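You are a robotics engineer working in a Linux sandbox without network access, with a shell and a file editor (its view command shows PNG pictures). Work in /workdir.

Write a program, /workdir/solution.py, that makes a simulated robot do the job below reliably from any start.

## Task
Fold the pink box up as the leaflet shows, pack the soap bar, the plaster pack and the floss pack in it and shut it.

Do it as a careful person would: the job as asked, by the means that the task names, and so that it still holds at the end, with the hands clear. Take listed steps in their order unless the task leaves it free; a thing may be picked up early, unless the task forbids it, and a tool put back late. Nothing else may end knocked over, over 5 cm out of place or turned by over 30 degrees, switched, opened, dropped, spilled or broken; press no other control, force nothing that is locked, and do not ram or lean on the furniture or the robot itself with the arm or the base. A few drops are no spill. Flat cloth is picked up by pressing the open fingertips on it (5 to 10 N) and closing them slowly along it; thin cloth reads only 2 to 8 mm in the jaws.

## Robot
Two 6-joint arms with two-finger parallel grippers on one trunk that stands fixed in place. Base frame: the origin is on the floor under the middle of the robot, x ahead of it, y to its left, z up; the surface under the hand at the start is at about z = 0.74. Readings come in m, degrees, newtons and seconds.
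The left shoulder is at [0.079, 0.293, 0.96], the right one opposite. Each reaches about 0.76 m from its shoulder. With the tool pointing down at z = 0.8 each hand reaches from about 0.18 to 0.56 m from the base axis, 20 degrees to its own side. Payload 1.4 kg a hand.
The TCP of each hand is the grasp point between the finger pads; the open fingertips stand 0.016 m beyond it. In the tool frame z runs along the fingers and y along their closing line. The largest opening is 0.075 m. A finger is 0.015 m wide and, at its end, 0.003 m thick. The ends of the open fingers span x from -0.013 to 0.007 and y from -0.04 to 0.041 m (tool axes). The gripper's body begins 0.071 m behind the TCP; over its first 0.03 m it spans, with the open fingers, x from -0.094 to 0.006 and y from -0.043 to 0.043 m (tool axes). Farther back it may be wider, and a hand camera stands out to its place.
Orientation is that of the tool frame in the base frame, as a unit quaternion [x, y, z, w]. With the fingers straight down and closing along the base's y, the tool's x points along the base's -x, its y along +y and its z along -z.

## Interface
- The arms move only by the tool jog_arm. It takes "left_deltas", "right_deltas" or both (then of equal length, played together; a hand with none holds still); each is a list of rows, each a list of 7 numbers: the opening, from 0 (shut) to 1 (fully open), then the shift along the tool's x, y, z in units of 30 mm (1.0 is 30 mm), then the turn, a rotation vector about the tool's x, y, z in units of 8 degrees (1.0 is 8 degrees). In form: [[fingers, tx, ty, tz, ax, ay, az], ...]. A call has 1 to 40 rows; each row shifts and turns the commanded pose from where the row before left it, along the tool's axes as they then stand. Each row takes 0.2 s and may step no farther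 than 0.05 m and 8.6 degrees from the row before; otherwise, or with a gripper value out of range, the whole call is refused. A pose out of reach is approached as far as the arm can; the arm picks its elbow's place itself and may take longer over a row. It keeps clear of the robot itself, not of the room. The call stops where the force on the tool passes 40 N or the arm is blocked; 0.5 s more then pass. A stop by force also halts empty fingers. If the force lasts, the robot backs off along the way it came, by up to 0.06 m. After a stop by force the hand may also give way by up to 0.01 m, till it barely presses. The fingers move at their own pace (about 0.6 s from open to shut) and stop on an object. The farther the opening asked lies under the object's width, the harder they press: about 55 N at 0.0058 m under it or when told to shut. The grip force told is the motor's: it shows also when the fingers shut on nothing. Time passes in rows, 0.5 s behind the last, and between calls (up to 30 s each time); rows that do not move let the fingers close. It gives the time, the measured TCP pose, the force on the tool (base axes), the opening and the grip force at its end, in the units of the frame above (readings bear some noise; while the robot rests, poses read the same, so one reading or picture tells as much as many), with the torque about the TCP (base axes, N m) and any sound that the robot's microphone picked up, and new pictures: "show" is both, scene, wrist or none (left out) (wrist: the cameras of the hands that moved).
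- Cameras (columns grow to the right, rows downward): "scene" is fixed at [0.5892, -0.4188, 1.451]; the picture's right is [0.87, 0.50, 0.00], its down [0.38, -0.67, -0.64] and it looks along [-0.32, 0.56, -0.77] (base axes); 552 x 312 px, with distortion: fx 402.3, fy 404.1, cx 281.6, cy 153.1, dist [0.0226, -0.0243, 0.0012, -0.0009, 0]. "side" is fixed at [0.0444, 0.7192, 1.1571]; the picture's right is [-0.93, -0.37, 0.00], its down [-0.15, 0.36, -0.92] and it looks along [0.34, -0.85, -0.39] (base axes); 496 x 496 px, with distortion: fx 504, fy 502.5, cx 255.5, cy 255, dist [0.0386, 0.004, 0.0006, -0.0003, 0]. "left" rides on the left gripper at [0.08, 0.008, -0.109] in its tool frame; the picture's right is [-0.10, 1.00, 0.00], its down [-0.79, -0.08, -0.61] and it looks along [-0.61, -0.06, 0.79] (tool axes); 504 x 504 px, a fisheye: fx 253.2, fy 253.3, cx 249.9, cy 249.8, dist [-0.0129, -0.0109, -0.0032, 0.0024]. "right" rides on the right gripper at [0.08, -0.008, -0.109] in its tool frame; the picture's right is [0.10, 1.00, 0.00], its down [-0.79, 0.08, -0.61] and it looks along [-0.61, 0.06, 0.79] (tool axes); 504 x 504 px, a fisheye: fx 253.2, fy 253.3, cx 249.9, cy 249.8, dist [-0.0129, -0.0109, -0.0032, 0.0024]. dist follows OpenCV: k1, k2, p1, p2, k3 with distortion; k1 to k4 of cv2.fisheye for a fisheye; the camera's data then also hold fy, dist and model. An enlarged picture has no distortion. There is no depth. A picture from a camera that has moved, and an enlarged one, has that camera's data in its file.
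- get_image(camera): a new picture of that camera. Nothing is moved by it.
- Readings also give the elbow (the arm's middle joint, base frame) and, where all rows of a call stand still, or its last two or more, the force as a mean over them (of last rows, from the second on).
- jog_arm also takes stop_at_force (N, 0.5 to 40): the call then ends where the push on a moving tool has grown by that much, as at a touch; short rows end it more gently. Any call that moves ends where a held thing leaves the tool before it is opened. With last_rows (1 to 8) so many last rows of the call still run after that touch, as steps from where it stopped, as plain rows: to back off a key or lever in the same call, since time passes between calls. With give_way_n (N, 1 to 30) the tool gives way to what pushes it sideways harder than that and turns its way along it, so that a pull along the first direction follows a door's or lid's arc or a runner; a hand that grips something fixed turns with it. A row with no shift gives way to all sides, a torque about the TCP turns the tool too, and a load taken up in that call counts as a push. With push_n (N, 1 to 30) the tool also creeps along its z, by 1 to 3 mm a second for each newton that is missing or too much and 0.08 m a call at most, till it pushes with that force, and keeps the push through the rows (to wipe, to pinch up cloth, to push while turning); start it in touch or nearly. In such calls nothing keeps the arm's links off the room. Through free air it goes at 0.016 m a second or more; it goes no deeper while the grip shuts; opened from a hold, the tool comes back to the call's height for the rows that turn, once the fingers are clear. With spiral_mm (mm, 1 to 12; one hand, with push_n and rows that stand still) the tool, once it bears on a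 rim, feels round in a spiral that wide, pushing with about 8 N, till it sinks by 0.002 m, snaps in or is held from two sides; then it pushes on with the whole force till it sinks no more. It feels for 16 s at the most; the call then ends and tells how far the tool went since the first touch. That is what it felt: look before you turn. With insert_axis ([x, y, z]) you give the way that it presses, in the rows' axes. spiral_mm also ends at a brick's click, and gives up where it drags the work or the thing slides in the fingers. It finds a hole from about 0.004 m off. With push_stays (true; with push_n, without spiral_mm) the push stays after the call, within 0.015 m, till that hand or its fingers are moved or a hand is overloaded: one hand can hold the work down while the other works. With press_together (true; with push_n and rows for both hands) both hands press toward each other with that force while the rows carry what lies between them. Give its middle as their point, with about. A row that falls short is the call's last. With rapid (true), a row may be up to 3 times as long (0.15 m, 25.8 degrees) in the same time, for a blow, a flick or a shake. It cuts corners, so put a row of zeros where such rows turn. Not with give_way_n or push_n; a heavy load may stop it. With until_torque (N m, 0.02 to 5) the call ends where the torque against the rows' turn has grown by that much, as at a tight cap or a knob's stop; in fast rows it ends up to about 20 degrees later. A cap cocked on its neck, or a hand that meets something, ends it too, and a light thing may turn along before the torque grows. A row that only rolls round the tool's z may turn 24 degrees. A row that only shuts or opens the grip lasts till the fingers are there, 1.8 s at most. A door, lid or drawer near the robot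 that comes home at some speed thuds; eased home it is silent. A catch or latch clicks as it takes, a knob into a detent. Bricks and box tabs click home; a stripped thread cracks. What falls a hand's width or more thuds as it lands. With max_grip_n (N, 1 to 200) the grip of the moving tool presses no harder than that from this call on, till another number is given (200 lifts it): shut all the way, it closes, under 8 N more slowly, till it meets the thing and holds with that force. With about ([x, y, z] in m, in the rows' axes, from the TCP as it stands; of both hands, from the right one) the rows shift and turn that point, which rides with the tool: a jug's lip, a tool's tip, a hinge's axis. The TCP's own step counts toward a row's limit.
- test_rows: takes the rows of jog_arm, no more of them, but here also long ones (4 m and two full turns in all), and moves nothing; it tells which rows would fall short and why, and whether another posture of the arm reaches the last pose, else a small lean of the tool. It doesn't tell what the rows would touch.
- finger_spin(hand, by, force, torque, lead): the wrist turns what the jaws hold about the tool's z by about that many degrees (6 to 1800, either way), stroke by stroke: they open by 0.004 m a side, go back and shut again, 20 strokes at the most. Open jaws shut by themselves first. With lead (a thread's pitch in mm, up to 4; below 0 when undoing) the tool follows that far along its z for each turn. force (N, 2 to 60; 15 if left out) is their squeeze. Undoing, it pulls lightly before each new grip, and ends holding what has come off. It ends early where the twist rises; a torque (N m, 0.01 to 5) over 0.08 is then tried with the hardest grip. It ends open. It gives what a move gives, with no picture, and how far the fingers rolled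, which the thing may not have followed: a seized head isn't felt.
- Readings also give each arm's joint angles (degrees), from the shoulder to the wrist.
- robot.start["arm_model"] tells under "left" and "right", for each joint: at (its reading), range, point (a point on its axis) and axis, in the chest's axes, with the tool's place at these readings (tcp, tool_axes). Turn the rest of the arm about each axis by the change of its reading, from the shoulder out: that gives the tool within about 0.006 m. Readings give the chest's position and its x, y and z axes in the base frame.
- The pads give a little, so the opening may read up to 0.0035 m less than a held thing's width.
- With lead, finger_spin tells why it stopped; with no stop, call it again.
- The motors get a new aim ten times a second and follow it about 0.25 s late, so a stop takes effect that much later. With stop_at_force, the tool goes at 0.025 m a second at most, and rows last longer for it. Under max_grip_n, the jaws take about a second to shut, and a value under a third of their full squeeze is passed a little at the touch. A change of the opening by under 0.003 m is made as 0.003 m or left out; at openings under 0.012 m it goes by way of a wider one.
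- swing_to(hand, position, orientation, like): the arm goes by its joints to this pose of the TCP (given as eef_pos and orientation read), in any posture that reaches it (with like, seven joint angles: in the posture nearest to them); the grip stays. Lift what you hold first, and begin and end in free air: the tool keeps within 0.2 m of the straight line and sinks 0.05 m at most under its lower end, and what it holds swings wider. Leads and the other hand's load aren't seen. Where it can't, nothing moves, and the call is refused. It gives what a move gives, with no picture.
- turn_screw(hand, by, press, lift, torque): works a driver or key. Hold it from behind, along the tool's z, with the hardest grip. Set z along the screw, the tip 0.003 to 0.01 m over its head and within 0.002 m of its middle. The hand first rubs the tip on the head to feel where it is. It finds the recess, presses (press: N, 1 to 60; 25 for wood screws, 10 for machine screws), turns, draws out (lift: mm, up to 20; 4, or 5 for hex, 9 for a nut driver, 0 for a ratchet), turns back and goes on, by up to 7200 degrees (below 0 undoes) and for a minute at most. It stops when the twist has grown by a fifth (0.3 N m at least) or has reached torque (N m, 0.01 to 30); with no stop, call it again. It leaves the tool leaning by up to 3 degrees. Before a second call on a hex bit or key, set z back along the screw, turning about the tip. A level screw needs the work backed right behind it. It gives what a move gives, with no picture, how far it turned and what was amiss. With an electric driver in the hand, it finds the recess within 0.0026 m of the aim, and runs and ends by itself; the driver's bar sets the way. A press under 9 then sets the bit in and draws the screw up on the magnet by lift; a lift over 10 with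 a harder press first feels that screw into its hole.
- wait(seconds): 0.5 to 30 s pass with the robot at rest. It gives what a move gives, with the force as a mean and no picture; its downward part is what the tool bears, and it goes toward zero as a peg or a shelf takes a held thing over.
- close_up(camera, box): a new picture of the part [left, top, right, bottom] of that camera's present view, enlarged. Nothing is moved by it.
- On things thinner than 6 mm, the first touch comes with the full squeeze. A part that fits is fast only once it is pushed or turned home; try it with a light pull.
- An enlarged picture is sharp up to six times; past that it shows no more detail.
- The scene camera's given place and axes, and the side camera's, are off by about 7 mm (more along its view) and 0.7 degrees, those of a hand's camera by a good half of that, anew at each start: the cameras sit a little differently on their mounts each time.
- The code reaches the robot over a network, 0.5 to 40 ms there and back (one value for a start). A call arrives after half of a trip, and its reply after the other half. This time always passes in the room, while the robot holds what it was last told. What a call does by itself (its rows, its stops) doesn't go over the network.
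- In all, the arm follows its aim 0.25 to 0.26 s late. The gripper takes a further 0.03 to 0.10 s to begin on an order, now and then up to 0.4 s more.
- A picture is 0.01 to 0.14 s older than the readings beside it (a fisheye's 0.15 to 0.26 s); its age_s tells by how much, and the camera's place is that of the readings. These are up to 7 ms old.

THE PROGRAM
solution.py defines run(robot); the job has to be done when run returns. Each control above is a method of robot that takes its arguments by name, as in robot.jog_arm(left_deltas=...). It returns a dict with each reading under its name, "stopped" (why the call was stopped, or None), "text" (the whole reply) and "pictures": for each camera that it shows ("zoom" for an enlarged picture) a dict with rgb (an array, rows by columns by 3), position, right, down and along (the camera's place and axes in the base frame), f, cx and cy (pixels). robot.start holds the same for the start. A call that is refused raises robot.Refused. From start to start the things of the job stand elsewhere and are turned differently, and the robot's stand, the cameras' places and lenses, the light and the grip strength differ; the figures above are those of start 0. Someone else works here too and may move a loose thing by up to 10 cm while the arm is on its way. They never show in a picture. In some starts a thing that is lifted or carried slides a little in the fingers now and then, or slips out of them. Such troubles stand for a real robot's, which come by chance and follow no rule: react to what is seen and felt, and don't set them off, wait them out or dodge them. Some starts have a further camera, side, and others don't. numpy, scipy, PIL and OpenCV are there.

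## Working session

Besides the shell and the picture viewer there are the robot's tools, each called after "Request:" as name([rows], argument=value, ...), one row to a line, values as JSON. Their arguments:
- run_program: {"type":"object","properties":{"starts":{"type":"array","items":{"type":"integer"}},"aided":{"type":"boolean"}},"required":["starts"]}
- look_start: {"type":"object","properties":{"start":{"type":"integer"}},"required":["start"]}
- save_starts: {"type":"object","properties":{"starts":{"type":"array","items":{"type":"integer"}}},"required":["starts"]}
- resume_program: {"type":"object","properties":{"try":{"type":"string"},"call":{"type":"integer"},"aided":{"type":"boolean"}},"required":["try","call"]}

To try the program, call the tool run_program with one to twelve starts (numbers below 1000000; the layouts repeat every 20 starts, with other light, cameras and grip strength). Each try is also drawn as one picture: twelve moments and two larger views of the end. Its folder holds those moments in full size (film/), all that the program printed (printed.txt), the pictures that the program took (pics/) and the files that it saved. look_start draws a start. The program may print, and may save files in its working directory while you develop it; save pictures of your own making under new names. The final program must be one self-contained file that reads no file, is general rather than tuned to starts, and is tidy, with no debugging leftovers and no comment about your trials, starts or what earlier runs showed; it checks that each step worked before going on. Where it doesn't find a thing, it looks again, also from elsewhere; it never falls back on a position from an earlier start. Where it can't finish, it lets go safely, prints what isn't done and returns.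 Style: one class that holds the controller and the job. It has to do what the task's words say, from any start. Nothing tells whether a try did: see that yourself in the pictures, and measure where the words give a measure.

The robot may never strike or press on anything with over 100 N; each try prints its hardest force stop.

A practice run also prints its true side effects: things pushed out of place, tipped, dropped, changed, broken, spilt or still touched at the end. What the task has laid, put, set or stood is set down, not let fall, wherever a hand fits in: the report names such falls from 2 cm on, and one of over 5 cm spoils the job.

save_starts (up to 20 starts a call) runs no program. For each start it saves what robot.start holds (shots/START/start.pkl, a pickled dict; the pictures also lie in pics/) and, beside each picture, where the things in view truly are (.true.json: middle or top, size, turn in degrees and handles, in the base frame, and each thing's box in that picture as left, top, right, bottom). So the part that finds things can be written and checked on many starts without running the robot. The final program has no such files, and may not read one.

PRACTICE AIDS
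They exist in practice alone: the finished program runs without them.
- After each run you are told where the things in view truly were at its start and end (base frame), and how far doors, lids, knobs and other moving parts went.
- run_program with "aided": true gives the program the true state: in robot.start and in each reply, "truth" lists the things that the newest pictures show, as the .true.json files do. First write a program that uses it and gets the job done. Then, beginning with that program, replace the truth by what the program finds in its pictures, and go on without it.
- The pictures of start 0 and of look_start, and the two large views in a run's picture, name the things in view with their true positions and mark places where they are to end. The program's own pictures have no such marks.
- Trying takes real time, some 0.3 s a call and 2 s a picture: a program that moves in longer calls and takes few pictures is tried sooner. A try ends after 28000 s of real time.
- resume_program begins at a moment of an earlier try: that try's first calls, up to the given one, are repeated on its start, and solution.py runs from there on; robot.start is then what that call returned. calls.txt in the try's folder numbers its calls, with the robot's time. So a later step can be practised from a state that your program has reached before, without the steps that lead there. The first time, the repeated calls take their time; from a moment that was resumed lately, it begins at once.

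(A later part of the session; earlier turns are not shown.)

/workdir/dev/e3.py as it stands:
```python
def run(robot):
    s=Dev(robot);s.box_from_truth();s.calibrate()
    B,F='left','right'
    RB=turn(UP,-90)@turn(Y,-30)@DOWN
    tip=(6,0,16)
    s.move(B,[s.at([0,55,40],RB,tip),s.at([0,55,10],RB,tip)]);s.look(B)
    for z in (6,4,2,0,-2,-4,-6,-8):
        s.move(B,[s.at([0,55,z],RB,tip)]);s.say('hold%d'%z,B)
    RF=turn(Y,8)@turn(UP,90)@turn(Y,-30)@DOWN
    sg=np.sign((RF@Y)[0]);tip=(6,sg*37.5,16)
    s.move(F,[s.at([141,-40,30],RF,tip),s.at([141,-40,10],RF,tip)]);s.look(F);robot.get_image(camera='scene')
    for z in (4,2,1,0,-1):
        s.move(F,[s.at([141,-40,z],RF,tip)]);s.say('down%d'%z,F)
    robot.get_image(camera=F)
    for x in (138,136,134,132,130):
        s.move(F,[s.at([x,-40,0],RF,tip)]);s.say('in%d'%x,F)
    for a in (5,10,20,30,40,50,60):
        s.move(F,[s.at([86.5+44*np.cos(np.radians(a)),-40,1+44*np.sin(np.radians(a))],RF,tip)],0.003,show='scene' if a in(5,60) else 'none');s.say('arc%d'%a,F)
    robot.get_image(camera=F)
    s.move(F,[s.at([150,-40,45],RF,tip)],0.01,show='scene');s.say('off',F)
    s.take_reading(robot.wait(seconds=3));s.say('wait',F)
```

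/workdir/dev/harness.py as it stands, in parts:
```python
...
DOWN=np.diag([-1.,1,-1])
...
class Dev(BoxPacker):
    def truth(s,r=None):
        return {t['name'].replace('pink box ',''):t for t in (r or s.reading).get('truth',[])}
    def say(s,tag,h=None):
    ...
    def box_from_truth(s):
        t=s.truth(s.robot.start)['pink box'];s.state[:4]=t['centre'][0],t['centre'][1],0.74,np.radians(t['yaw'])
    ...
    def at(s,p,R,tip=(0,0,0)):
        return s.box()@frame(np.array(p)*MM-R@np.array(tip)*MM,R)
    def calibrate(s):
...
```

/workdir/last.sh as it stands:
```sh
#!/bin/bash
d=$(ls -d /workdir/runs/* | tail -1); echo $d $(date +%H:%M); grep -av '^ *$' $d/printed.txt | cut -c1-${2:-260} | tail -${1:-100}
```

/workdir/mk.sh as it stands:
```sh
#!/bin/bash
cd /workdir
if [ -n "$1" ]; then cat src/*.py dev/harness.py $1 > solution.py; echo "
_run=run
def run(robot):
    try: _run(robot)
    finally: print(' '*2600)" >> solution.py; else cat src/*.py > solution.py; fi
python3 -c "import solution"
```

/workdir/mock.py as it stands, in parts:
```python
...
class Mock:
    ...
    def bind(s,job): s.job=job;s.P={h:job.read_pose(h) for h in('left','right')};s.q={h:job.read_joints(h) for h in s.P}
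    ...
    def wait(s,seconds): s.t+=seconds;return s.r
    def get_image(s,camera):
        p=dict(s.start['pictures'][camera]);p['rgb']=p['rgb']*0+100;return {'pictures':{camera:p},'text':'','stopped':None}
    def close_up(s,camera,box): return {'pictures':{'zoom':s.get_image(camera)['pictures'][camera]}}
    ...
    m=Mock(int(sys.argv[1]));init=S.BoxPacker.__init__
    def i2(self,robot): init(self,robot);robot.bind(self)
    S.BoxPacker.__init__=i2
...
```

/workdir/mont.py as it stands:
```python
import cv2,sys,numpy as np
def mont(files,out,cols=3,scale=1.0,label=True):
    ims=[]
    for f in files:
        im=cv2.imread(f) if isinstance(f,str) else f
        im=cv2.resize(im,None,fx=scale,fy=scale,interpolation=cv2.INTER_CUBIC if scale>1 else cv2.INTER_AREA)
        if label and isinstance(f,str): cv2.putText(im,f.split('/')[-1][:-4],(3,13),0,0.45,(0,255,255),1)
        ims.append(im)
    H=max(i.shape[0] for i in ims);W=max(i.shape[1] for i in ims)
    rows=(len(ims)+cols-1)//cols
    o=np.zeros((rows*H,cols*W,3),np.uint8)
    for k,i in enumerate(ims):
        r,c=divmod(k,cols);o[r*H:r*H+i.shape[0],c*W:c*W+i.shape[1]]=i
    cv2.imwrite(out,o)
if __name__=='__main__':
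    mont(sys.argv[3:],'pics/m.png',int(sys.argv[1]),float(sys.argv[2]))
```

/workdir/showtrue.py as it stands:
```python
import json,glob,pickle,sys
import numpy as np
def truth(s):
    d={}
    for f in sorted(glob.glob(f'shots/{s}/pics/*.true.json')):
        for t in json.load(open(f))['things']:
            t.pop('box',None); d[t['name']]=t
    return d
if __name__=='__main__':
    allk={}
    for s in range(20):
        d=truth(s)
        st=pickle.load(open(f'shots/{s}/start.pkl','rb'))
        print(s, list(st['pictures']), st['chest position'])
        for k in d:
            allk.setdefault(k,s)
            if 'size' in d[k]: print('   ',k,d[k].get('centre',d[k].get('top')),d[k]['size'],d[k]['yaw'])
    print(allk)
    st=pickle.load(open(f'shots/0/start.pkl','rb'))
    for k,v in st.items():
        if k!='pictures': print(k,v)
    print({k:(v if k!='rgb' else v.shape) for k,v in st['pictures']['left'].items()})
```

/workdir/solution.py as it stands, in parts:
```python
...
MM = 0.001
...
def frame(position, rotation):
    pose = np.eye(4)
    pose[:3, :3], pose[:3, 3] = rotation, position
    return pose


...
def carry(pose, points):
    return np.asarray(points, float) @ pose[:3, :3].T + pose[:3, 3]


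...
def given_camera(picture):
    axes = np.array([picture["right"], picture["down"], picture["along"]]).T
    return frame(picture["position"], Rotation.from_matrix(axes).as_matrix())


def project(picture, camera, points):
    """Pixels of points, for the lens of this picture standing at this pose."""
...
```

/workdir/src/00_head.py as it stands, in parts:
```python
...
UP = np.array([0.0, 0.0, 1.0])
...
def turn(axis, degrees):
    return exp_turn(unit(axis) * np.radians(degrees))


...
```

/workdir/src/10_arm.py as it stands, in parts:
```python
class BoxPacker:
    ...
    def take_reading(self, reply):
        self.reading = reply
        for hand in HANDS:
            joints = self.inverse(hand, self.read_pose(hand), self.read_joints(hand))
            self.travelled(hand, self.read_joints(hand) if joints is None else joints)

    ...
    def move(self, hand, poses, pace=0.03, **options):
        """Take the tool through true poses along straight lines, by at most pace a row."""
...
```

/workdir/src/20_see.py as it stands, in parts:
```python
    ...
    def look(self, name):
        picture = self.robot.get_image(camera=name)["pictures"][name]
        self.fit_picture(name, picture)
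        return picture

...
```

```bash
cd /workdir && ./last.sh
```

```text
/workdir/runs/006_start5 18:09
left 155 shift [-9.1 14.  -6.1] box [318.8 -18.5 738.1] 7.0 mount [-1.2  4.6 -2.1  1.4 -0.9 -0.1]
left 130 shift [ 1.3 -0.7  0.7] box [318.4 -15.8 741. ] 6.21 mount [-0.8  4.4 -2.1 -0.3 -3.5 -0.8]
left 104 shift [-0.5  2.6 -2.9] box [316.4 -14.1 740.7] 5.13 mount [-0.5  4.  -2.3 -2.8 -5.3 -1. ]
left 124 shift [-2.7 -0.3  0.9] box [316.  -14.3 741.4] 5.45 mount [-0.4  4.3 -2.3 -1.2 -5.6 -1.2]
left 163 shift [ 0.4 -0.9 -0.7] box [315.7 -14.8 741.7] 5.76 mount [-0.5  4.3 -2.3 -0.7 -5.3 -0.7]
right 185 shift [-5.3 -0.1  0.4] box [322.9 -10.6 741.7] 6.86 mount [-4.4  1.2 -1.2 -1.4 -2.5 -6.7]
right 145 shift [2.2 3.2 1.7] box [324.9 -11.1 742.2] 7.41 mount [-4.4  1.6 -0.9  1.5 -2.4 -8.8]
right 115 shift [ 1.4 -4.1 -1.7] box [324.  -13.1 742.6] 7.47 mount [ -4.4   1.4  -1.1   0.   -1.7 -10.2]
right 130 shift [-1.6  2.4  0. ] box [324.5 -12.6 742.5] 7.51 mount [ -4.4   1.6  -1.1   1.2  -1.8 -10.3]
right 155 shift [-1.8  1.8 -1. ] box [324.3 -12.8 742.7] 7.46 mount [ -4.3   1.6  -1.3   1.   -2.2 -10.7]
 29.9 hold6: tcp[-0.2 59.2 23.2] F[-1.9  0.9  0.4] cmd-rd[-0.2 -0.8 -0.5] box[0.329, -0.015, 0.741] 7.0 t0 
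 30.8 hold4: tcp[ 0.5 58.5 21.5] F[ 0.5 -0.3 -0.5] cmd-rd[-0.8 -0.5 -0.8] box[0.329, -0.015, 0.741] 7.0 t0 
 31.5 hold2: tcp[ 0.9 58.  20.6] F[0.  1.2 1.2] cmd-rd[-0.4 -0.7 -1.6] box[0.329, -0.015, 0.741] 7.0 t0 
 32.2 hold0: tcp[ 1.5 57.7 20.5] F[-1.1  2.1  3.9] cmd-rd[-1.1 -0.6 -3.4] box[0.329, -0.015, 0.741] 7.0 t0 
 33.0 hold-2: tcp[ 1.5 57.1 20.5] F[-2.4  1.6  4.1] cmd-rd[-1.2  0.4 -5.7] box[0.329, -0.016, 0.741] 7.0 t0 
 33.7 hold-4: tcp[ 1.7 57.  20.2] F[-1.8  2.3  5.6] cmd-rd[-1.9  0.5 -7.5] box[0.329, -0.016, 0.741] 7.0 t0 
 34.4 hold-6: tcp[ 1.6 57.  19.8] F[-2.7  2.9  7.9] cmd-rd[-1.6  0.6 -9.2] box[0.329, -0.016, 0.741] 7.0 t0 
 35.2 hold-8: tcp[ 1.8 57.  19.8] F[-2.2  2.4  9.8] cmd-rd[ -1.9   0.5 -11.1] box[0.329, -0.016, 0.741] 7.0 t0 
 39.4 down4: tcp[106.  -42.9  28.7] F[ 1.  -0.6 -0.9] cmd-rd[-0.   0.7 -2.9] box[0.329, -0.016, 0.741] 7.0 t0 
 40.1 down2: tcp[106.8 -42.3  26.5] F[-2.3 -0.7  0.2] cmd-rd[-0.3 -0.4 -2.6] box[0.329, -0.016, 0.741] 7.0 t0 
 40.9 down1: tcp[106.4 -42.5  25.5] F[0.4 0.  0.9] cmd-rd[-0.2 -0.5 -2.6] box[0.329, -0.016, 0.741] 7.0 t0 
 41.6 down0: tcp[106.7 -42.3  25. ] F[-0.2 -0.5  0.2] cmd-rd[-0.2 -0.9 -3.1] box[0.329, -0.016, 0.741] 7.0 t0 
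 42.3 down-1: tcp[106.8 -42.3  24.2] F[-0.5 -1.5  0.3] cmd-rd[-0.3 -0.8 -3.3] box[0.329, -0.016, 0.741] 7.0 t0 
 43.1 in138: tcp[107.2 -41.   24.8] F[ 3.2 -1.7  2.2] cmd-rd[-3.9 -1.8 -2.8] box[0.329, -0.016, 0.741] 7.0 t0 
 43.8 in136: tcp[105.5 -41.2  24.3] F[ 1.7 -0.2  0.9] cmd-rd[-4.3 -1.7 -2.4] box[0.329, -0.016, 0.741] 7.0 t0 
 44.5 in134: tcp[102.9 -41.7  23.8] F[ 1.3 -0.7 -0.6] cmd-rd[-4.  -0.9 -1.9] box[0.329, -0.016, 0.741] 7.0 t0 
 45.3 in132: tcp[101.4 -42.4  23.2] F[2.1 1.  1.2] cmd-rd[-3.8 -1.3 -1.4] box[0.329, -0.016, 0.741] 7.0 t0 
 46.0 in130: tcp[ 99.1 -42.1  23.1] F[1.5 0.1 0. ] cmd-rd[-4.3 -0.7 -1.3] box[0.329, -0.016, 0.741] 7.0 t0 
 46.9 arc5: tcp[ 99.  -42.2  23.4] F[ 1.5 -1.1 -1.1] cmd-rd[-3.3 -1.1  3.3] box[0.329, -0.016, 0.741] 7.0 t0 
 47.9 arc10: tcp[ 96.3 -42.9  27.3] F[-0.3 -0.5 -0.1] cmd-rd[-1.5  0.4  3.3] box[0.329, -0.016, 0.741] 7.0 t0 RS1
 49.0 arc20: tcp[ 93.1 -43.9  35.5] F[ 2.  -0.3  0. ] cmd-rd[0.3 0.1 2.5] box[0.33, -0.016, 0.741] 7.0 t0 RS1
 50.1 arc30: tcp[ 91.3 -42.9  42.2] F[ 0.4 -0.1 -1. ] cmd-rd[-1.5  0.3  2.8] box[0.33, -0.016, 0.741] 7.0 t0 RS1
 51.3 arc40: tcp[ 87.1 -43.2  48.7] F[ 1.9  0.9 -0.4] cmd-rd[-1.6  0.1  2.6] box[0.33, -0.016, 0.741] 7.0 t0 RS1
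 52.4 arc50: tcp[ 81.1 -43.1  53.8] F[ 1.1  0.2 -0.1] cmd-rd[-0.2 -1.2  2.8] box[0.33, -0.016, 0.741] 7.0 t0 RS1
 53.5 arc60: tcp[ 73.1 -41.7  58.4] F[ 2.2  0.7 -0.1] cmd-rd[ 0.1 -0.4  2.6] box[0.33, -0.016, 0.741] 7.0 t0 RS1
 55.1 off: tcp[113.2 -38.9  68.5] F[-1.7 -0.3  0.7] cmd-rd[ 0.5 -1.  -1.4] box[0.33, -0.017, 0.741] 7.0 t0 RS1
 58.6 wait: tcp[113.5 -39.1  68.6] F[-0.3  0.2  0. ] cmd-rd[ 0.5 -1.3 -1.6] box[0.33, -0.017, 0.741] 7.0 t0 RS1
```

```bash
cd /workdir && python3 - <<'E'
s=open('dev/e3.py').read()
i=s.index("    for z in (6,4")
s=s[:i]+'''    for z in (0,-12):
        s.move(B,[s.at([0,55,z],RB,tip)],0.005);s.say('hold%d'%z,B)
    RF=turn(Y,8)@turn(UP,90)@turn(Y,-30)@DOWN
    sg=np.sign((RF@Y)[0]);tip=(6,sg*37.5,16)
    s.move(F,[s.at([141,-40,30],RF,tip),s.at([141,-40,10],RF,tip)]);s.look(F);robot.get_image(camera='scene')
    for z in (-1,-3,-5,-7,-9):
        s.move(F,[s.at([141,-40,z],RF,tip)]);s.say('down%d'%z,F)
    robot.close_up(camera=F,box=[140,160,380,400])
    for x in (136,132,128,125,122):
        s.move(F,[s.at([x,-40,-7],RF,tip)]);s.say('in%d'%x,F)
    robot.close_up(camera=F,box=[140,160,380,400])
    for a in (-5,0,5,10,15,20,30,40,50,60):
        s.move(F,[s.at([86.5+49*np.cos(np.radians(a))-13,-40,1+49*np.sin(np.radians(a))],RF,tip)],0.003);s.say('arc%d'%a,F)
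        if a in(10,30,60):robot.close_up(camera=F,box=[140,160,380,400]);robot.get_image(camera='scene')
    s.move(F,[s.at([150,-40,45],RF,tip)],0.01,show='scene');s.say('off',F)
    s.take_reading(robot.wait(seconds=3));s.say('wait',F)
'''
open('dev/e3.py','w').write(s)
E
./mk.sh dev/e3.py && python3 mock.py 5 | cut -c1-150 | tail -1
```

```text
mock time 53.900000000000055
```

Request:
run_program(starts=[5], aided=true)

```text
start 5: the program ran to its end; ended at 58 s after 61 calls; force stops 0; side effects: postbox is still touched; picture: runs/007_start5/film.png
truly, at the start (base frame, m): pink box middle [0.329, -0.015, 0.741], turned 7.0 degrees; soap bar middle [0.549, 0.208, 0.75], turned 98.0 degrees; pink box inside top [0.329, -0.014, 0.743], turned 7.0 degrees; plaster pack middle [0.529, 0.059, 0.749], turned -75.0 degrees; floss pack middle [0.548, -0.097, 0.749], turned -102.0 degrees; pink box front wall middle [0.342, -0.121, 0.741], turned to -0.0 degrees (shut 90.0, open 0.0); pink box wall top middle [0.345, -0.149, 0.741], turned to -0.0 degrees (shut 90.0, open 0.0); pink box inner wall middle [0.349, -0.176, 0.741], turned to 0.0 degrees (shut 90.0, open 0.0); pink box left front ear middle [0.232, -0.136, 0.741], turned to -0.0 degrees (shut 90.0, open 0.0); pink box left side middle [0.219, -0.029, 0.741], turned to 0.0 degrees (shut 90.0, open 0.0); pink box right front ear middle [0.452, -0.109, 0.741], turned to -0.0 degrees (shut 90.0, open 0.0); pink box right side middle [0.439, -0.002, 0.741], turned to 0.0 degrees (shut 90.0, open 0.0); pink box back wall middle [0.316, 0.09, 0.741], turned to -0.0 degrees (shut 90.0, open 0.0); pink box lid middle [0.304, 0.19, 0.741], turned to 0.0 degrees (shut 90.0, open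 0.0); pink box left back ear middle [0.206, 0.076, 0.741], turned to 0.0 degrees (shut 90.0, open 0.0); pink box left lid wing middle [0.203, 0.181, 0.741], turned to 0.0 degrees (shut 90.0, open 0.0)
truly, at the end (base frame, m): pink box middle [0.331, -0.019, 0.741], turned 7.0 degrees; soap bar middle [0.549, 0.208, 0.75], turned 98.0 degrees; pink box inside top [0.331, -0.017, 0.743], turned 7.0 degrees; plaster pack middle [0.529, 0.059, 0.749], turned -75.0 degrees; floss pack middle [0.548, -0.097, 0.749], turned -102.0 degrees; pink box back wall middle [0.318, 0.087, 0.741], turned to 0.0 degrees (shut 90.0, open 0.0); pink box right side middle [0.442, -0.005, 0.742], turned to 1.3 degrees (shut 90.0, open 0.0); pink box right front ear middle [0.455, -0.112, 0.742], turned to 0.0 degrees (shut 90.0, open 0.0); pink box right back ear middle [0.429, 0.1, 0.742], turned to 0.0 degrees (shut 90.0, open 0.0); pink box left back ear middle [0.208, 0.072, 0.742], turned to 0.0 degrees (shut 90.0, open 0.0); pink box left side middle [0.221, -0.032, 0.742], turned to 0.0 degrees (shut 90.0, open 0.0); pink box front wall middle [0.344, -0.124, 0.742], turned to 0.0 degrees (shut 90.0, open 0.0); pink box lid middle [0.306, 0.187, 0.741], turned to -0.0 degrees (shut 90.0, open 0.0); pink box wall top middle [0.348, -0.152, 0.742], turned to -0.0 degrees (shut 90.0, open 0.0); pink box inner wall middle [0.351, -0.179, 0.742], turned to -0.0 degrees (shut 90.0, open 0.0); pink box right lid wing middle [0.406, 0.202, 0.742], turned to 0.0 degrees (shut 90.0, open 0.0)
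truly, parts that move: pink box front wall turns from 90 (shut) to 0 (open) degrees: -0 at the start, -0 to -0 on the way, 0 at the end; pink box wall top turns from 90 (shut) to 0 (open) degrees: -0 at the start, -0 to -0 on the way, -0 at the end; pink box inner wall turns from 90 (shut) to 0 (open) degrees: 0 at the start, 0 to 0 on the way, -0 at the end; pink box left front ear turns from 90 (shut) to 0 (open) degrees: -0 at the start, -0 to -0 on the way, -0 at the end; pink box left side turns from 90 (shut) to 0 (open) degrees: 0 at the start, 0 to 0 on the way, 0 at the end; pink box right front ear turns from 90 (shut) to 0 (open) degrees: -0 at the start, -0 to -0 on the way, 0 at the end; pink box right side turns from 90 (shut) to 0 (open) degrees: 0 at the start, 0 to 1.8 on the way, 1.3 at the end; pink box back wall turns from 90 (shut) to 0 (open) degrees: -0 at the start, -0 to -0 on the way, 0 at the end
```

```bash
cd /workdir && ./last.sh 24; python3 mont.py 5 0.7 $(ls -d runs/* | tail -1)/pics/*zoom.png
```

```text
/workdir/runs/007_start5 18:11
 30.7 hold0: tcp[ 1.9 58.  20.4] F[-0.1  0.1  0.8] cmd-rd[-1.8  0.1 -4. ] box[0.329, -0.016, 0.741] 7.0 t0 
 31.8 hold-12: tcp[ 2.5 55.5 18.9] F[-3.   4.3  9.9] cmd-rd[ -2.9   1.8 -14.4] box[0.331, -0.017, 0.741] 7.0 t0 
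 36.0 down-1: tcp[107.7 -41.9  23.7] F[1.5 0.  0.1] cmd-rd[-1.1 -1.6 -2.9] box[0.331, -0.018, 0.741] 7.0 t0 
 36.8 down-3: tcp[107.7 -41.7  23.5] F[-0.3 -0.3  2.4] cmd-rd[-1.4 -1.2 -4.6] box[0.331, -0.018, 0.741] 7.0 t0 
 37.5 down-5: tcp[107.4 -40.9  23.1] F[ 1.1 -0.3  1.9] cmd-rd[-1.4 -1.6 -6.3] box[0.331, -0.018, 0.741] 7.0 t0 
 38.2 down-7: tcp[107.5 -40.9  22.9] F[0.8 0.3 2.1] cmd-rd[-1.  -2.1 -8.1] box[0.331, -0.018, 0.741] 7.0 t0 
 38.9 down-9: tcp[107.5 -40.9  22.7] F[ 0.1 -1.6  3.5] cmd-rd[-1.4 -1.8 -9.9] box[0.331, -0.018, 0.741] 7.0 t0 
 39.7 in136: tcp[108.2 -39.4  23.1] F[1.7 0.  3.1] cmd-rd[-6.8 -4.  -8.3] box[0.331, -0.018, 0.741] 7.0 t0 
 40.4 in132: tcp[105.7 -39.1  22.1] F[ 1.8 -0.6  2.7] cmd-rd[-9.  -3.4 -7.2] box[0.331, -0.018, 0.741] 7.0 t0 
 41.2 in128: tcp[104.7 -39.4  22.1] F[2.6 0.1 1.3] cmd-rd[-11.1  -4.7  -7.3] box[0.331, -0.018, 0.741] 7.0 t0 
 42.0 in125: tcp[102.8 -39.2  22. ] F[ 3.4 -0.4  1.9] cmd-rd[-12.5  -4.5  -7.1] box[0.331, -0.018, 0.741] 7.0 t0 
 42.7 in122: tcp[100.8 -39.5  21.5] F[ 3.3 -0.7  1.6] cmd-rd[-13.4  -4.6  -6.7] box[0.331, -0.018, 0.741] 7.0 t0 
 43.7 arc-5: tcp[ 98.8 -40.7  21.8] F[ 1.6 -0.1  0.4] cmd-rd[-10.8  -3.6  -3.2] box[0.331, -0.018, 0.741] 7.0 t0 
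 44.6 arc0: tcp[ 97.8 -41.6  22.2] F[ 1.8 -0.1 -0.8] cmd-rd[-9.6 -2.8  0.7] box[0.331, -0.018, 0.741] 7.0 t0 
 45.6 arc5: tcp[ 97.8 -42.   24.8] F[ 2.7 -0.1 -0.3] cmd-rd[-9.9 -2.3  2.4] box[0.331, -0.018, 0.741] 7.0 t0 RS2
 46.5 arc10: tcp[ 88.  -44.9  28.4] F[-0.2 -0.3 -1.2] cmd-rd[-0.8  1.3  3.1] box[0.331, -0.018, 0.741] 7.0 t0 RS1
 47.5 arc15: tcp[ 86.5 -44.4  33.3] F[ 1.8  1.1 -1.5] cmd-rd[-0.5  1.4  2.4] box[0.331, -0.018, 0.741] 7.0 t0 RS1
 48.4 arc20: tcp[ 84.6 -44.4  37. ] F[ 1.2  0.9 -0.6] cmd-rd[0.1 1.5 2.7] box[0.331, -0.018, 0.741] 7.0 t0 RS1
 49.5 arc30: tcp[ 81.3 -44.1  45.5] F[ 1.2  0.3 -0.5] cmd-rd[-0.2  1.2  1.9] box[0.331, -0.018, 0.741] 7.0 t0 RS1
 50.7 arc40: tcp[ 76.2 -43.8  51. ] F[0.3 0.1 0. ] cmd-rd[-0.3  1.3  3.4] box[0.331, -0.019, 0.741] 7.0 t0 RS1
 51.8 arc50: tcp[ 70.7 -43.9  58.9] F[0.8 0.2 0.3] cmd-rd[-0.4  0.9  1.6] box[0.331, -0.019, 0.741] 7.0 t0 RS1
 53.0 arc60: tcp[ 63.2 -43.6  62.4] F[0.9 0.8 0.1] cmd-rd[0.  0.6 2.9] box[0.331, -0.019, 0.741] 7.0 t0 RS1
 54.8 off: tcp[113.3 -41.2  67.3] F[-2.6 -1.5 -0.1] cmd-rd[ 0.6  1.  -0.4] box[0.331, -0.019, 0.741] 7.0 t0 RS1
 58.3 wait: tcp[113.7 -41.3  67.8] F[-1.1 -0.5  0.2] cmd-rd[ 0.4  0.8 -0.8] box[0.331, -0.019, 0.741] 7.0 t0 RS1
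```

View /workdir/pics/m.png

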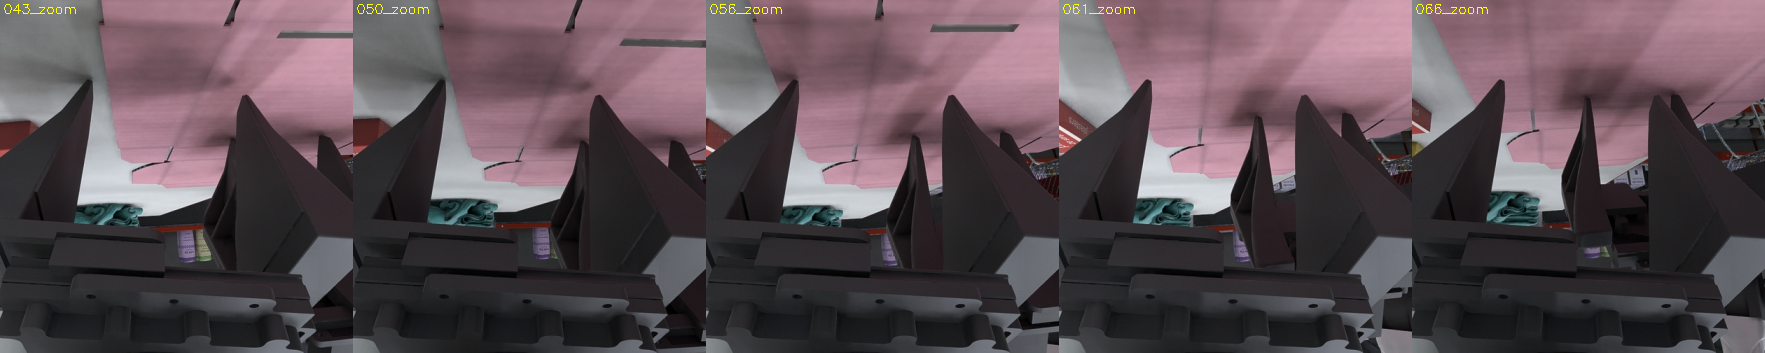

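```bash
cd /workdir && cat >> dev/harness.py <<'E'
    def ckpt(s,tag):
        d={k:v for k,v in s.__dict__.items() if k not in('robot',)}
        d['start0']=s.robot.start
        pickle.dump(d,open('ck_%s.pkl'%tag,'wb'));print('CKPT',tag,'call',s.robot.n)
class Count:
    def __init__(s,r,n=0): s.r=r;s.n=n;s.start=r.start;s.Refused=r.Refused;s.log=[]
    def __getattr__(s,k):
        def f(**kw):
            s.n+=1;return getattr(s.r,k)(**kw)
        return f
def fresh(robot,cls=None):
    s=(cls or Dev)(Count(robot));return s
def resume(robot,path,n=0,cls=None):
    d=pickle.load(open('/workdir/runs/'+path+'.pkl','rb'));s=object.__new__(cls or Dev);st=d.pop('start0');s.__dict__.update(d);s.robot=Count(robot,n);s.robot.start=st
    if hasattr(robot,'bind'):
        robot.r=dict(s.reading);robot.bind(s)
    return s
E
sed -i 's/def i2(self,robot): init(self,robot);robot.bind(self)/def i2(self,robot): init(self,robot);m.bind(self)/' mock.py
cat > dev/e4.py <<'E'
def run(robot):
    s=fresh(robot);s.box_from_truth();s.calibrate();s.ckpt('cal');robot=s.robot
    B,F='left','right'
    RB=turn(UP,-90)@turn(Y,-30)@DOWN
    tip=(6,0,16)
    s.move(B,[s.at([0,55,40],RB,tip),s.at([0,55,10],RB,tip)]);s.look(B)
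    for z in (0,-24):
        s.move(B,[s.at([0,55,z],RB,tip)],0.005);s.say('hold%d'%z,B)
    RF=turn(Y,8)@turn(UP,90)@turn(Y,-30)@DOWN
    sg=np.sign((RF@Y)[0]);tip=(6,sg*37.5,16)
    s.move(F,[s.at([141,-30,30],RF,tip),s.at([141,-30,10],RF,tip)]);s.look(F);s.ckpt('hold')
    for pre in (25,35,50):
        s.move(F,[s.at([141,-30,10],RF,tip)]);s.look(F)
        s.move(F,[s.at([141,-30,-7],RF,tip)],0.004);s.say('down',F)
        s.move(F,[s.at([135.5-pre,-30,-7],RF,tip)],0.004);s.say('in',F)
        robot.close_up(camera=F,box=[140,160,380,400])
        for a in (0,5,10,15,20,30):
            s.move(F,[s.at([86.5+49*np.cos(np.radians(a))-pre,-30,1+49*np.sin(np.radians(a))],RF,tip)],0.003);s.say('arc%d'%a,F)
            if a in(10,30):robot.close_up(camera=F,box=[140,160,380,400])
        s.move(F,[s.at([150,-30,30],RF,tip)],0.01,show='scene');s.say('off',F)
        if s.truth()['right side']['now']>8:break
    s.take_reading(robot.wait(seconds=3));s.say('wait',F);s.ckpt('up')
E
./mk.sh dev/e4.py && python3 mock.py 5 2>&1| cut -c1-150 | tail -1
```

```text
mock time 73.20000000000026
```

Request:
run_program(starts=[5], aided=true)

```text
start 5: the program ran to its end; ended at 78 s after 73 calls; force stops 0; side effects: postbox is still touched; picture: runs/008_start5/film.png
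truly, at the start (base frame, m): pink box middle [0.329, -0.015, 0.741], turned 7.0 degrees; soap bar middle [0.549, 0.208, 0.75], turned 98.0 degrees; pink box inside top [0.329, -0.014, 0.743], turned 7.0 degrees; plaster pack middle [0.529, 0.059, 0.749], turned -75.0 degrees; floss pack middle [0.548, -0.097, 0.749], turned -102.0 degrees; pink box front wall middle [0.342, -0.121, 0.741], turned to -0.0 degrees (shut 90.0, open 0.0); pink box wall top middle [0.345, -0.149, 0.741], turned to -0.0 degrees (shut 90.0, open 0.0); pink box inner wall middle [0.349, -0.176, 0.741], turned to 0.0 degrees (shut 90.0, open 0.0); pink box left front ear middle [0.232, -0.136, 0.741], turned to -0.0 degrees (shut 90.0, open 0.0); pink box left side middle [0.219, -0.029, 0.741], turned to 0.0 degrees (shut 90.0, open 0.0); pink box right front ear middle [0.452, -0.109, 0.741], turned to -0.0 degrees (shut 90.0, open 0.0); pink box right side middle [0.439, -0.002, 0.741], turned to 0.0 degrees (shut 90.0, open 0.0); pink box back wall middle [0.316, 0.09, 0.741], turned to -0.0 degrees (shut 90.0, open 0.0); pink box lid middle [0.304, 0.19, 0.741], turned to 0.0 degrees (shut 90.0, open 0.0); pink box left back ear middle [0.206, 0.076, 0.741], turned to 0.0 degrees (shut 90.0, open 0.0); pink box left lid wing middle [0.203, 0.181, 0.741], turned to 0.0 degrees (shut 90.0, open 0.0)
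truly, at the end (base frame, m): pink box middle [0.337, -0.027, 0.741], turned 7.0 degrees; soap bar middle [0.549, 0.208, 0.75], turned 98.0 degrees; pink box inside top [0.337, -0.026, 0.743], turned 7.0 degrees; plaster pack middle [0.529, 0.059, 0.749], turned -75.0 degrees; floss pack middle [0.548, -0.097, 0.749], turned -102.0 degrees; pink box back wall middle [0.324, 0.078, 0.742], turned to 0.0 degrees (shut 90.0, open 0.0); pink box right side middle [0.447, -0.013, 0.741], turned to 0.0 degrees (shut 90.0, open 0.0); pink box right front ear middle [0.461, -0.12, 0.742], turned to 0.0 degrees (shut 90.0, open 0.0); pink box right back ear middle [0.434, 0.092, 0.742], turned to 0.0 degrees (shut 90.0, open 0.0); pink box left back ear middle [0.214, 0.064, 0.742], turned to 0.0 degrees (shut 90.0, open 0.0); pink box left side middle [0.227, -0.041, 0.742], turned to 0.0 degrees (shut 90.0, open 0.0); pink box lid middle [0.311, 0.178, 0.742], turned to -0.0 degrees (shut 90.0, open 0.0); pink box front wall middle [0.351, -0.133, 0.742], turned to 0.0 degrees (shut 90.0, open 0.0); pink box wall top middle [0.354, -0.16, 0.742], turned to -0.0 degrees (shut 90.0, open 0.0); pink box right lid wing middle [0.41, 0.194, 0.742], turned to 0.0 degrees (shut 90.0, open 0.0); pink box left lid wing middle [0.21, 0.169, 0.742], turned to 0.0 degrees (shut 90.0, open 0.0)
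truly, parts that move: pink box front wall turns from 90 (shut) to 0 (open) degrees: -0 at the start, -0 to -0 on the way, 0 at the end; pink box wall top turns from 90 (shut) to 0 (open) degrees: -0 at the start, -0 to -0 on the way, -0 at the end; pink box inner wall turns from 90 (shut) to 0 (open) degrees: 0 at the start, 0 to 0 on the way, -0 at the end; pink box left front ear turns from 90 (shut) to 0 (open) degrees: -0 at the start, -0 to -0 on the way, 0 at the end; pink box left side turns from 90 (shut) to 0 (open) degrees: 0 at the start, 0 to 0 on the way, 0 at the end; pink box right front ear turns from 90 (shut) to 0 (open) degrees: -0 at the start, -0 to -0 on the way, 0 at the end; pink box right side turns from 90 (shut) to 0 (open) degrees: 0 at the start, 0 to 0 on the way, 0 at the end; pink box back wall turns from 90 (shut) to 0 (open) degrees: -0 at the start, -0 to -0 on the way, 0 at the end
```

```bash
cd /workdir && rm -f ck_*.pkl; ./last.sh 36; python3 mont.py 5 0.6 $(ls -d runs/* | tail -1)/pics/*zoom.png
```

```text
/workdir/runs/008_start5 18:14
right 116 shift [ 1.4 -3.6 -1.6] box [322.3 -11.6 742. ] 7.79 mount [ -4.3   1.4  -1.    0.3  -2.3 -11.1]
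right 130 shift [-1.1  2.   0.7] box [322.6 -11.3 741.9] 7.8 mount [ -4.3   1.6  -1.1   1.3  -2.4 -11.2]
right 155 shift [-1.   1.9 -0.4] box [322.6 -11.4 742. ] 7.79 mount [ -4.4   1.6  -1.2   1.5  -1.8 -11.1]
CKPT cal call 24
 30.5 hold0: tcp[ 1.2 58.  20.5] F[-0.3  0.2  0.8] cmd-rd[-0.5  0.  -3.9] box[0.329, -0.016, 0.742] 7.0 t0 
 32.1 hold-24: tcp[ 4.3 48.9 17.4] F[-2.6  5.9 18.4] cmd-rd[ -6.6   6.9 -25.5] box[0.335, -0.024, 0.741] 7.0 t0 
CKPT hold call 30
 37.9 down: tcp[106.4 -30.5  32.1] F[ 0.  -2.4  5.9] cmd-rd[ -0.5  -1.7 -17.5] box[0.335, -0.024, 0.741] 7.0 t0 
 40.0 in: tcp[ 98.7 -34.7  29.9] F[ 4.3 -3.   5.2] cmd-rd[-22.5  -0.6 -15.1] box[0.335, -0.024, 0.741] 7.0 t0 
 41.2 arc0: tcp[ 90.7 -37.5  30.6] F[ 3.4 -4.   2.8] cmd-rd[-15.5   3.   -7.7] box[0.335, -0.024, 0.741] 7.0 t0 
 42.1 arc5: tcp[ 87.6 -37.8  30.7] F[ 2.8 -2.7  1.2] cmd-rd[-12.6   3.6  -3.5] box[0.335, -0.024, 0.741] 7.0 t0 
 43.1 arc10: tcp[ 82.4 -37.5  32. ] F[ 1.9 -2.6  1.1] cmd-rd[-8.1  3.8 -0.6] box[0.335, -0.024, 0.741] 7.0 t0 
 44.0 arc15: tcp[ 76.4 -37.1  33.2] F[ 1.5 -2.3  0.1] cmd-rd[-3.   3.8  2.3] box[0.336, -0.025, 0.741] 7.0 t0 
 45.0 arc20: tcp[ 75.  -36.1  37.3] F[0.3 0.  0.5] cmd-rd[-2.4  2.6  2.4] box[0.336, -0.025, 0.741] 7.0 t0 
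 46.1 arc30: tcp[ 71.7 -34.3  45.7] F[ 1.9  0.7 -1.2] cmd-rd[-2.2  0.6  1.8] box[0.336, -0.025, 0.741] 7.0 t0 
 47.6 off: tcp[115.  -32.6  53.4] F[-3.3 -0.9  0.5] cmd-rd[-0.4  0.8 -1.4] box[0.336, -0.025, 0.741] 7.0 t0 
 50.0 down: tcp[108.9 -31.2  31.5] F[-0.2 -1.7  4.2] cmd-rd[ -2.7  -1.6 -16.7] box[0.336, -0.025, 0.741] 7.0 t0 
 52.8 in: tcp[ 90.8 -36.6  29.7] F[ 4.1 -3.7  3.4] cmd-rd[-24.9   1.2 -14.8] box[0.336, -0.025, 0.741] 7.0 t0 
 53.9 arc0: tcp[ 80.3 -38.1  30. ] F[ 4.  -2.7  1.9] cmd-rd[-15.2   3.7  -7.1] box[0.336, -0.025, 0.741] 7.0 t0 
 54.9 arc5: tcp[ 67.6 -34.7  28.8] F[-2.5 -0.9  0.1] cmd-rd[-2.2  1.6 -1.6] box[0.336, -0.025, 0.741] 7.0 t0 
 55.8 arc10: tcp[ 64.4 -35.7  29.7] F[ 0.6 -0.1 -0.7] cmd-rd[0.3 2.6 1.8] box[0.336, -0.025, 0.741] 7.0 t0 
 56.8 arc15: tcp[ 63.6 -36.5  32. ] F[ 1.2 -0.5 -1.4] cmd-rd[-0.2  3.9  3.5] box[0.336, -0.026, 0.741] 7.0 t0 
 57.7 arc20: tcp[ 62.7 -38.   35.5] F[ 1.3 -0.9 -0.6] cmd-rd[-0.6  5.2  4.2] box[0.336, -0.026, 0.741] 7.0 t0 
 58.8 arc30: tcp[ 61.9 -35.7  46.9] F[ 0.5  0.2 -1.2] cmd-rd[-2.8  2.5  0.7] box[0.336, -0.026, 0.741] 7.0 t0 
 60.6 off: tcp[115.3 -34.   54.5] F[-1.6 -1.4  0.2] cmd-rd[-0.4  1.6 -2.5] box[0.336, -0.026, 0.741] 7.0 t0 
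 62.9 down: tcp[107.4 -31.5  32.5] F[-0.6 -3.1  4.9] cmd-rd[ -1.4  -1.  -17.8] box[0.336, -0.026, 0.741] 7.0 t0 
 66.5 in: tcp[ 65.2 -32.2  24.1] F[ 0.7 -0.9  0.5] cmd-rd[-13.7  -2.4  -9.3] box[0.337, -0.026, 0.741] 7.0 t0 
 67.6 arc0: tcp[ 60.6 -33.6  25.4] F[ 2.4  0.2 -0.4] cmd-rd[-10.1  -0.3  -2.4] box[0.337, -0.026, 0.741] 7.0 t0 
 68.6 arc5: tcp[ 54.1 -36.6  26.4] F[ 0.6 -0.1  0.1] cmd-rd[-4.3  3.4  0.8] box[0.337, -0.026, 0.741] 7.0 t0 
 69.5 arc10: tcp[ 52.4 -37.1  30.1] F[ 1.  -0.4  0.1] cmd-rd[-2.9  4.1  1.4] box[0.337, -0.027, 0.741] 7.0 t0 
 70.4 arc15: tcp[ 50.1 -37.2  32.6] F[ 0.6 -1.6 -1.5] cmd-rd[-1.4  4.   3. ] box[0.337, -0.027, 0.741] 7.0 t0 
 71.4 arc20: tcp[ 49.1 -38.5  35.4] F[ 1.6 -0.9 -0.9] cmd-rd[-2.2  5.8  4.3] box[0.337, -0.027, 0.741] 7.0 t0 
 72.5 arc30: tcp[ 48.3 -37.3  47.2] F[ 0.7  0.6 -0.2] cmd-rd[-4.5  3.9  0.4] box[0.337, -0.027, 0.741] 7.0 t0 
 75.0 off: tcp[116.8 -34.2  55.2] F[ 2.2  1.3 -0.7] cmd-rd[-1.8  1.5 -3.2] box[0.337, -0.027, 0.741] 7.0 t0 
 78.5 wait: tcp[117.2 -35.1  54.8] F[-0.4  0.1  0.8] cmd-rd[-2.3  2.4 -2.8] box[0.337, -0.027, 0.741] 7.0 t0 
CKPT up call 73
```

View /workdir/pics/m.png

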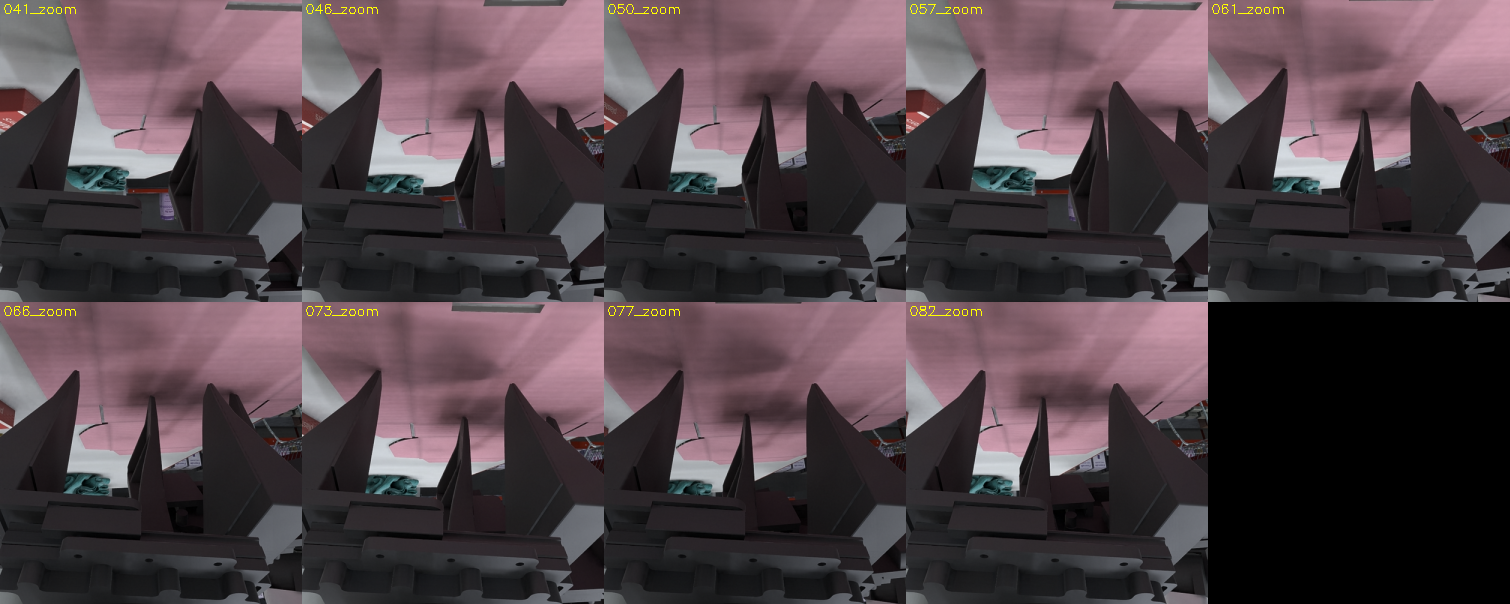

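```bash
cd /workdir && cat > handfit.py <<'E'
import pickle
from mock import *
from solution import *
from mont import mont
log=pickle.load(open('runs/003_start0/log.pkl','rb'))
def prism(levels):
    return np.array([(x,y,z) for z,xs,ys in levels for x in xs for y in ys],float)
def parts(w,sg=1):
    h=w/2;P=[]
    for s in(-1,1):
        def lv(z,x0,t,i=0): return (z,(x0,7),(s*(h+i),s*(h+t)))
        P+=[prism([lv(16,-3,2.5),lv(-18,-33,8)]),prism([lv(-18,-33,8),lv(-42,-62,19)]),prism([lv(-42,-62,19),lv(-54,-94,24),lv(-68,-94,24)])]
    P.append(prism([(z,(-94,6),(-43,43)) for z in(-62,-86)]))
    P.append(np.array([(-44+31*np.cos(a),31*np.sin(a),z) for a in np.arange(8)*np.pi/4+np.pi/8 for z in(-86,-190)]))
    P.append(prism([(z,(-94,-70),(-16,16)) for z in(-86,-112)]))
    P.append(prism([(z,(-15,80),(sg*8-5,sg*8+5)) for z in(-114,-125)]))
    P.append(prism([(z,(73,104),(sg*8-13,sg*8+13)) for z in(-103,-135)]))
    return P
from scipy.spatial import ConvexHull
ims=[];last=None
for t,r in log:
    if t=='go':last=r
    if t=='zoom' and len(ims)<10:
        p=r['pictures']['zoom'];T=frame(last['left_eef_pos'],Rot.from_quat(last['left_orientation']).as_matrix())
        im=(255*(p['rgb'][...,::-1]/255.)**0.6).astype(np.uint8).copy()
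        for P in parts(last['left_width']*1000):
            u=project(p,given_camera(p),carry(T,P*MM)+np.array(eval(sys.argv[1]))*MM);hull=cv2.convexHull(u.astype(np.float32)).astype(int)
            cv2.polylines(im,[hull],True,(0,255,0),1)
        ims.append(im)
mont([ims[i] for i in(0,3,4,5,7,8)],'pics/m.png',3,1.1)
E
python3 handfit.py "[0,0,0]"
```

```text
(no output)
```

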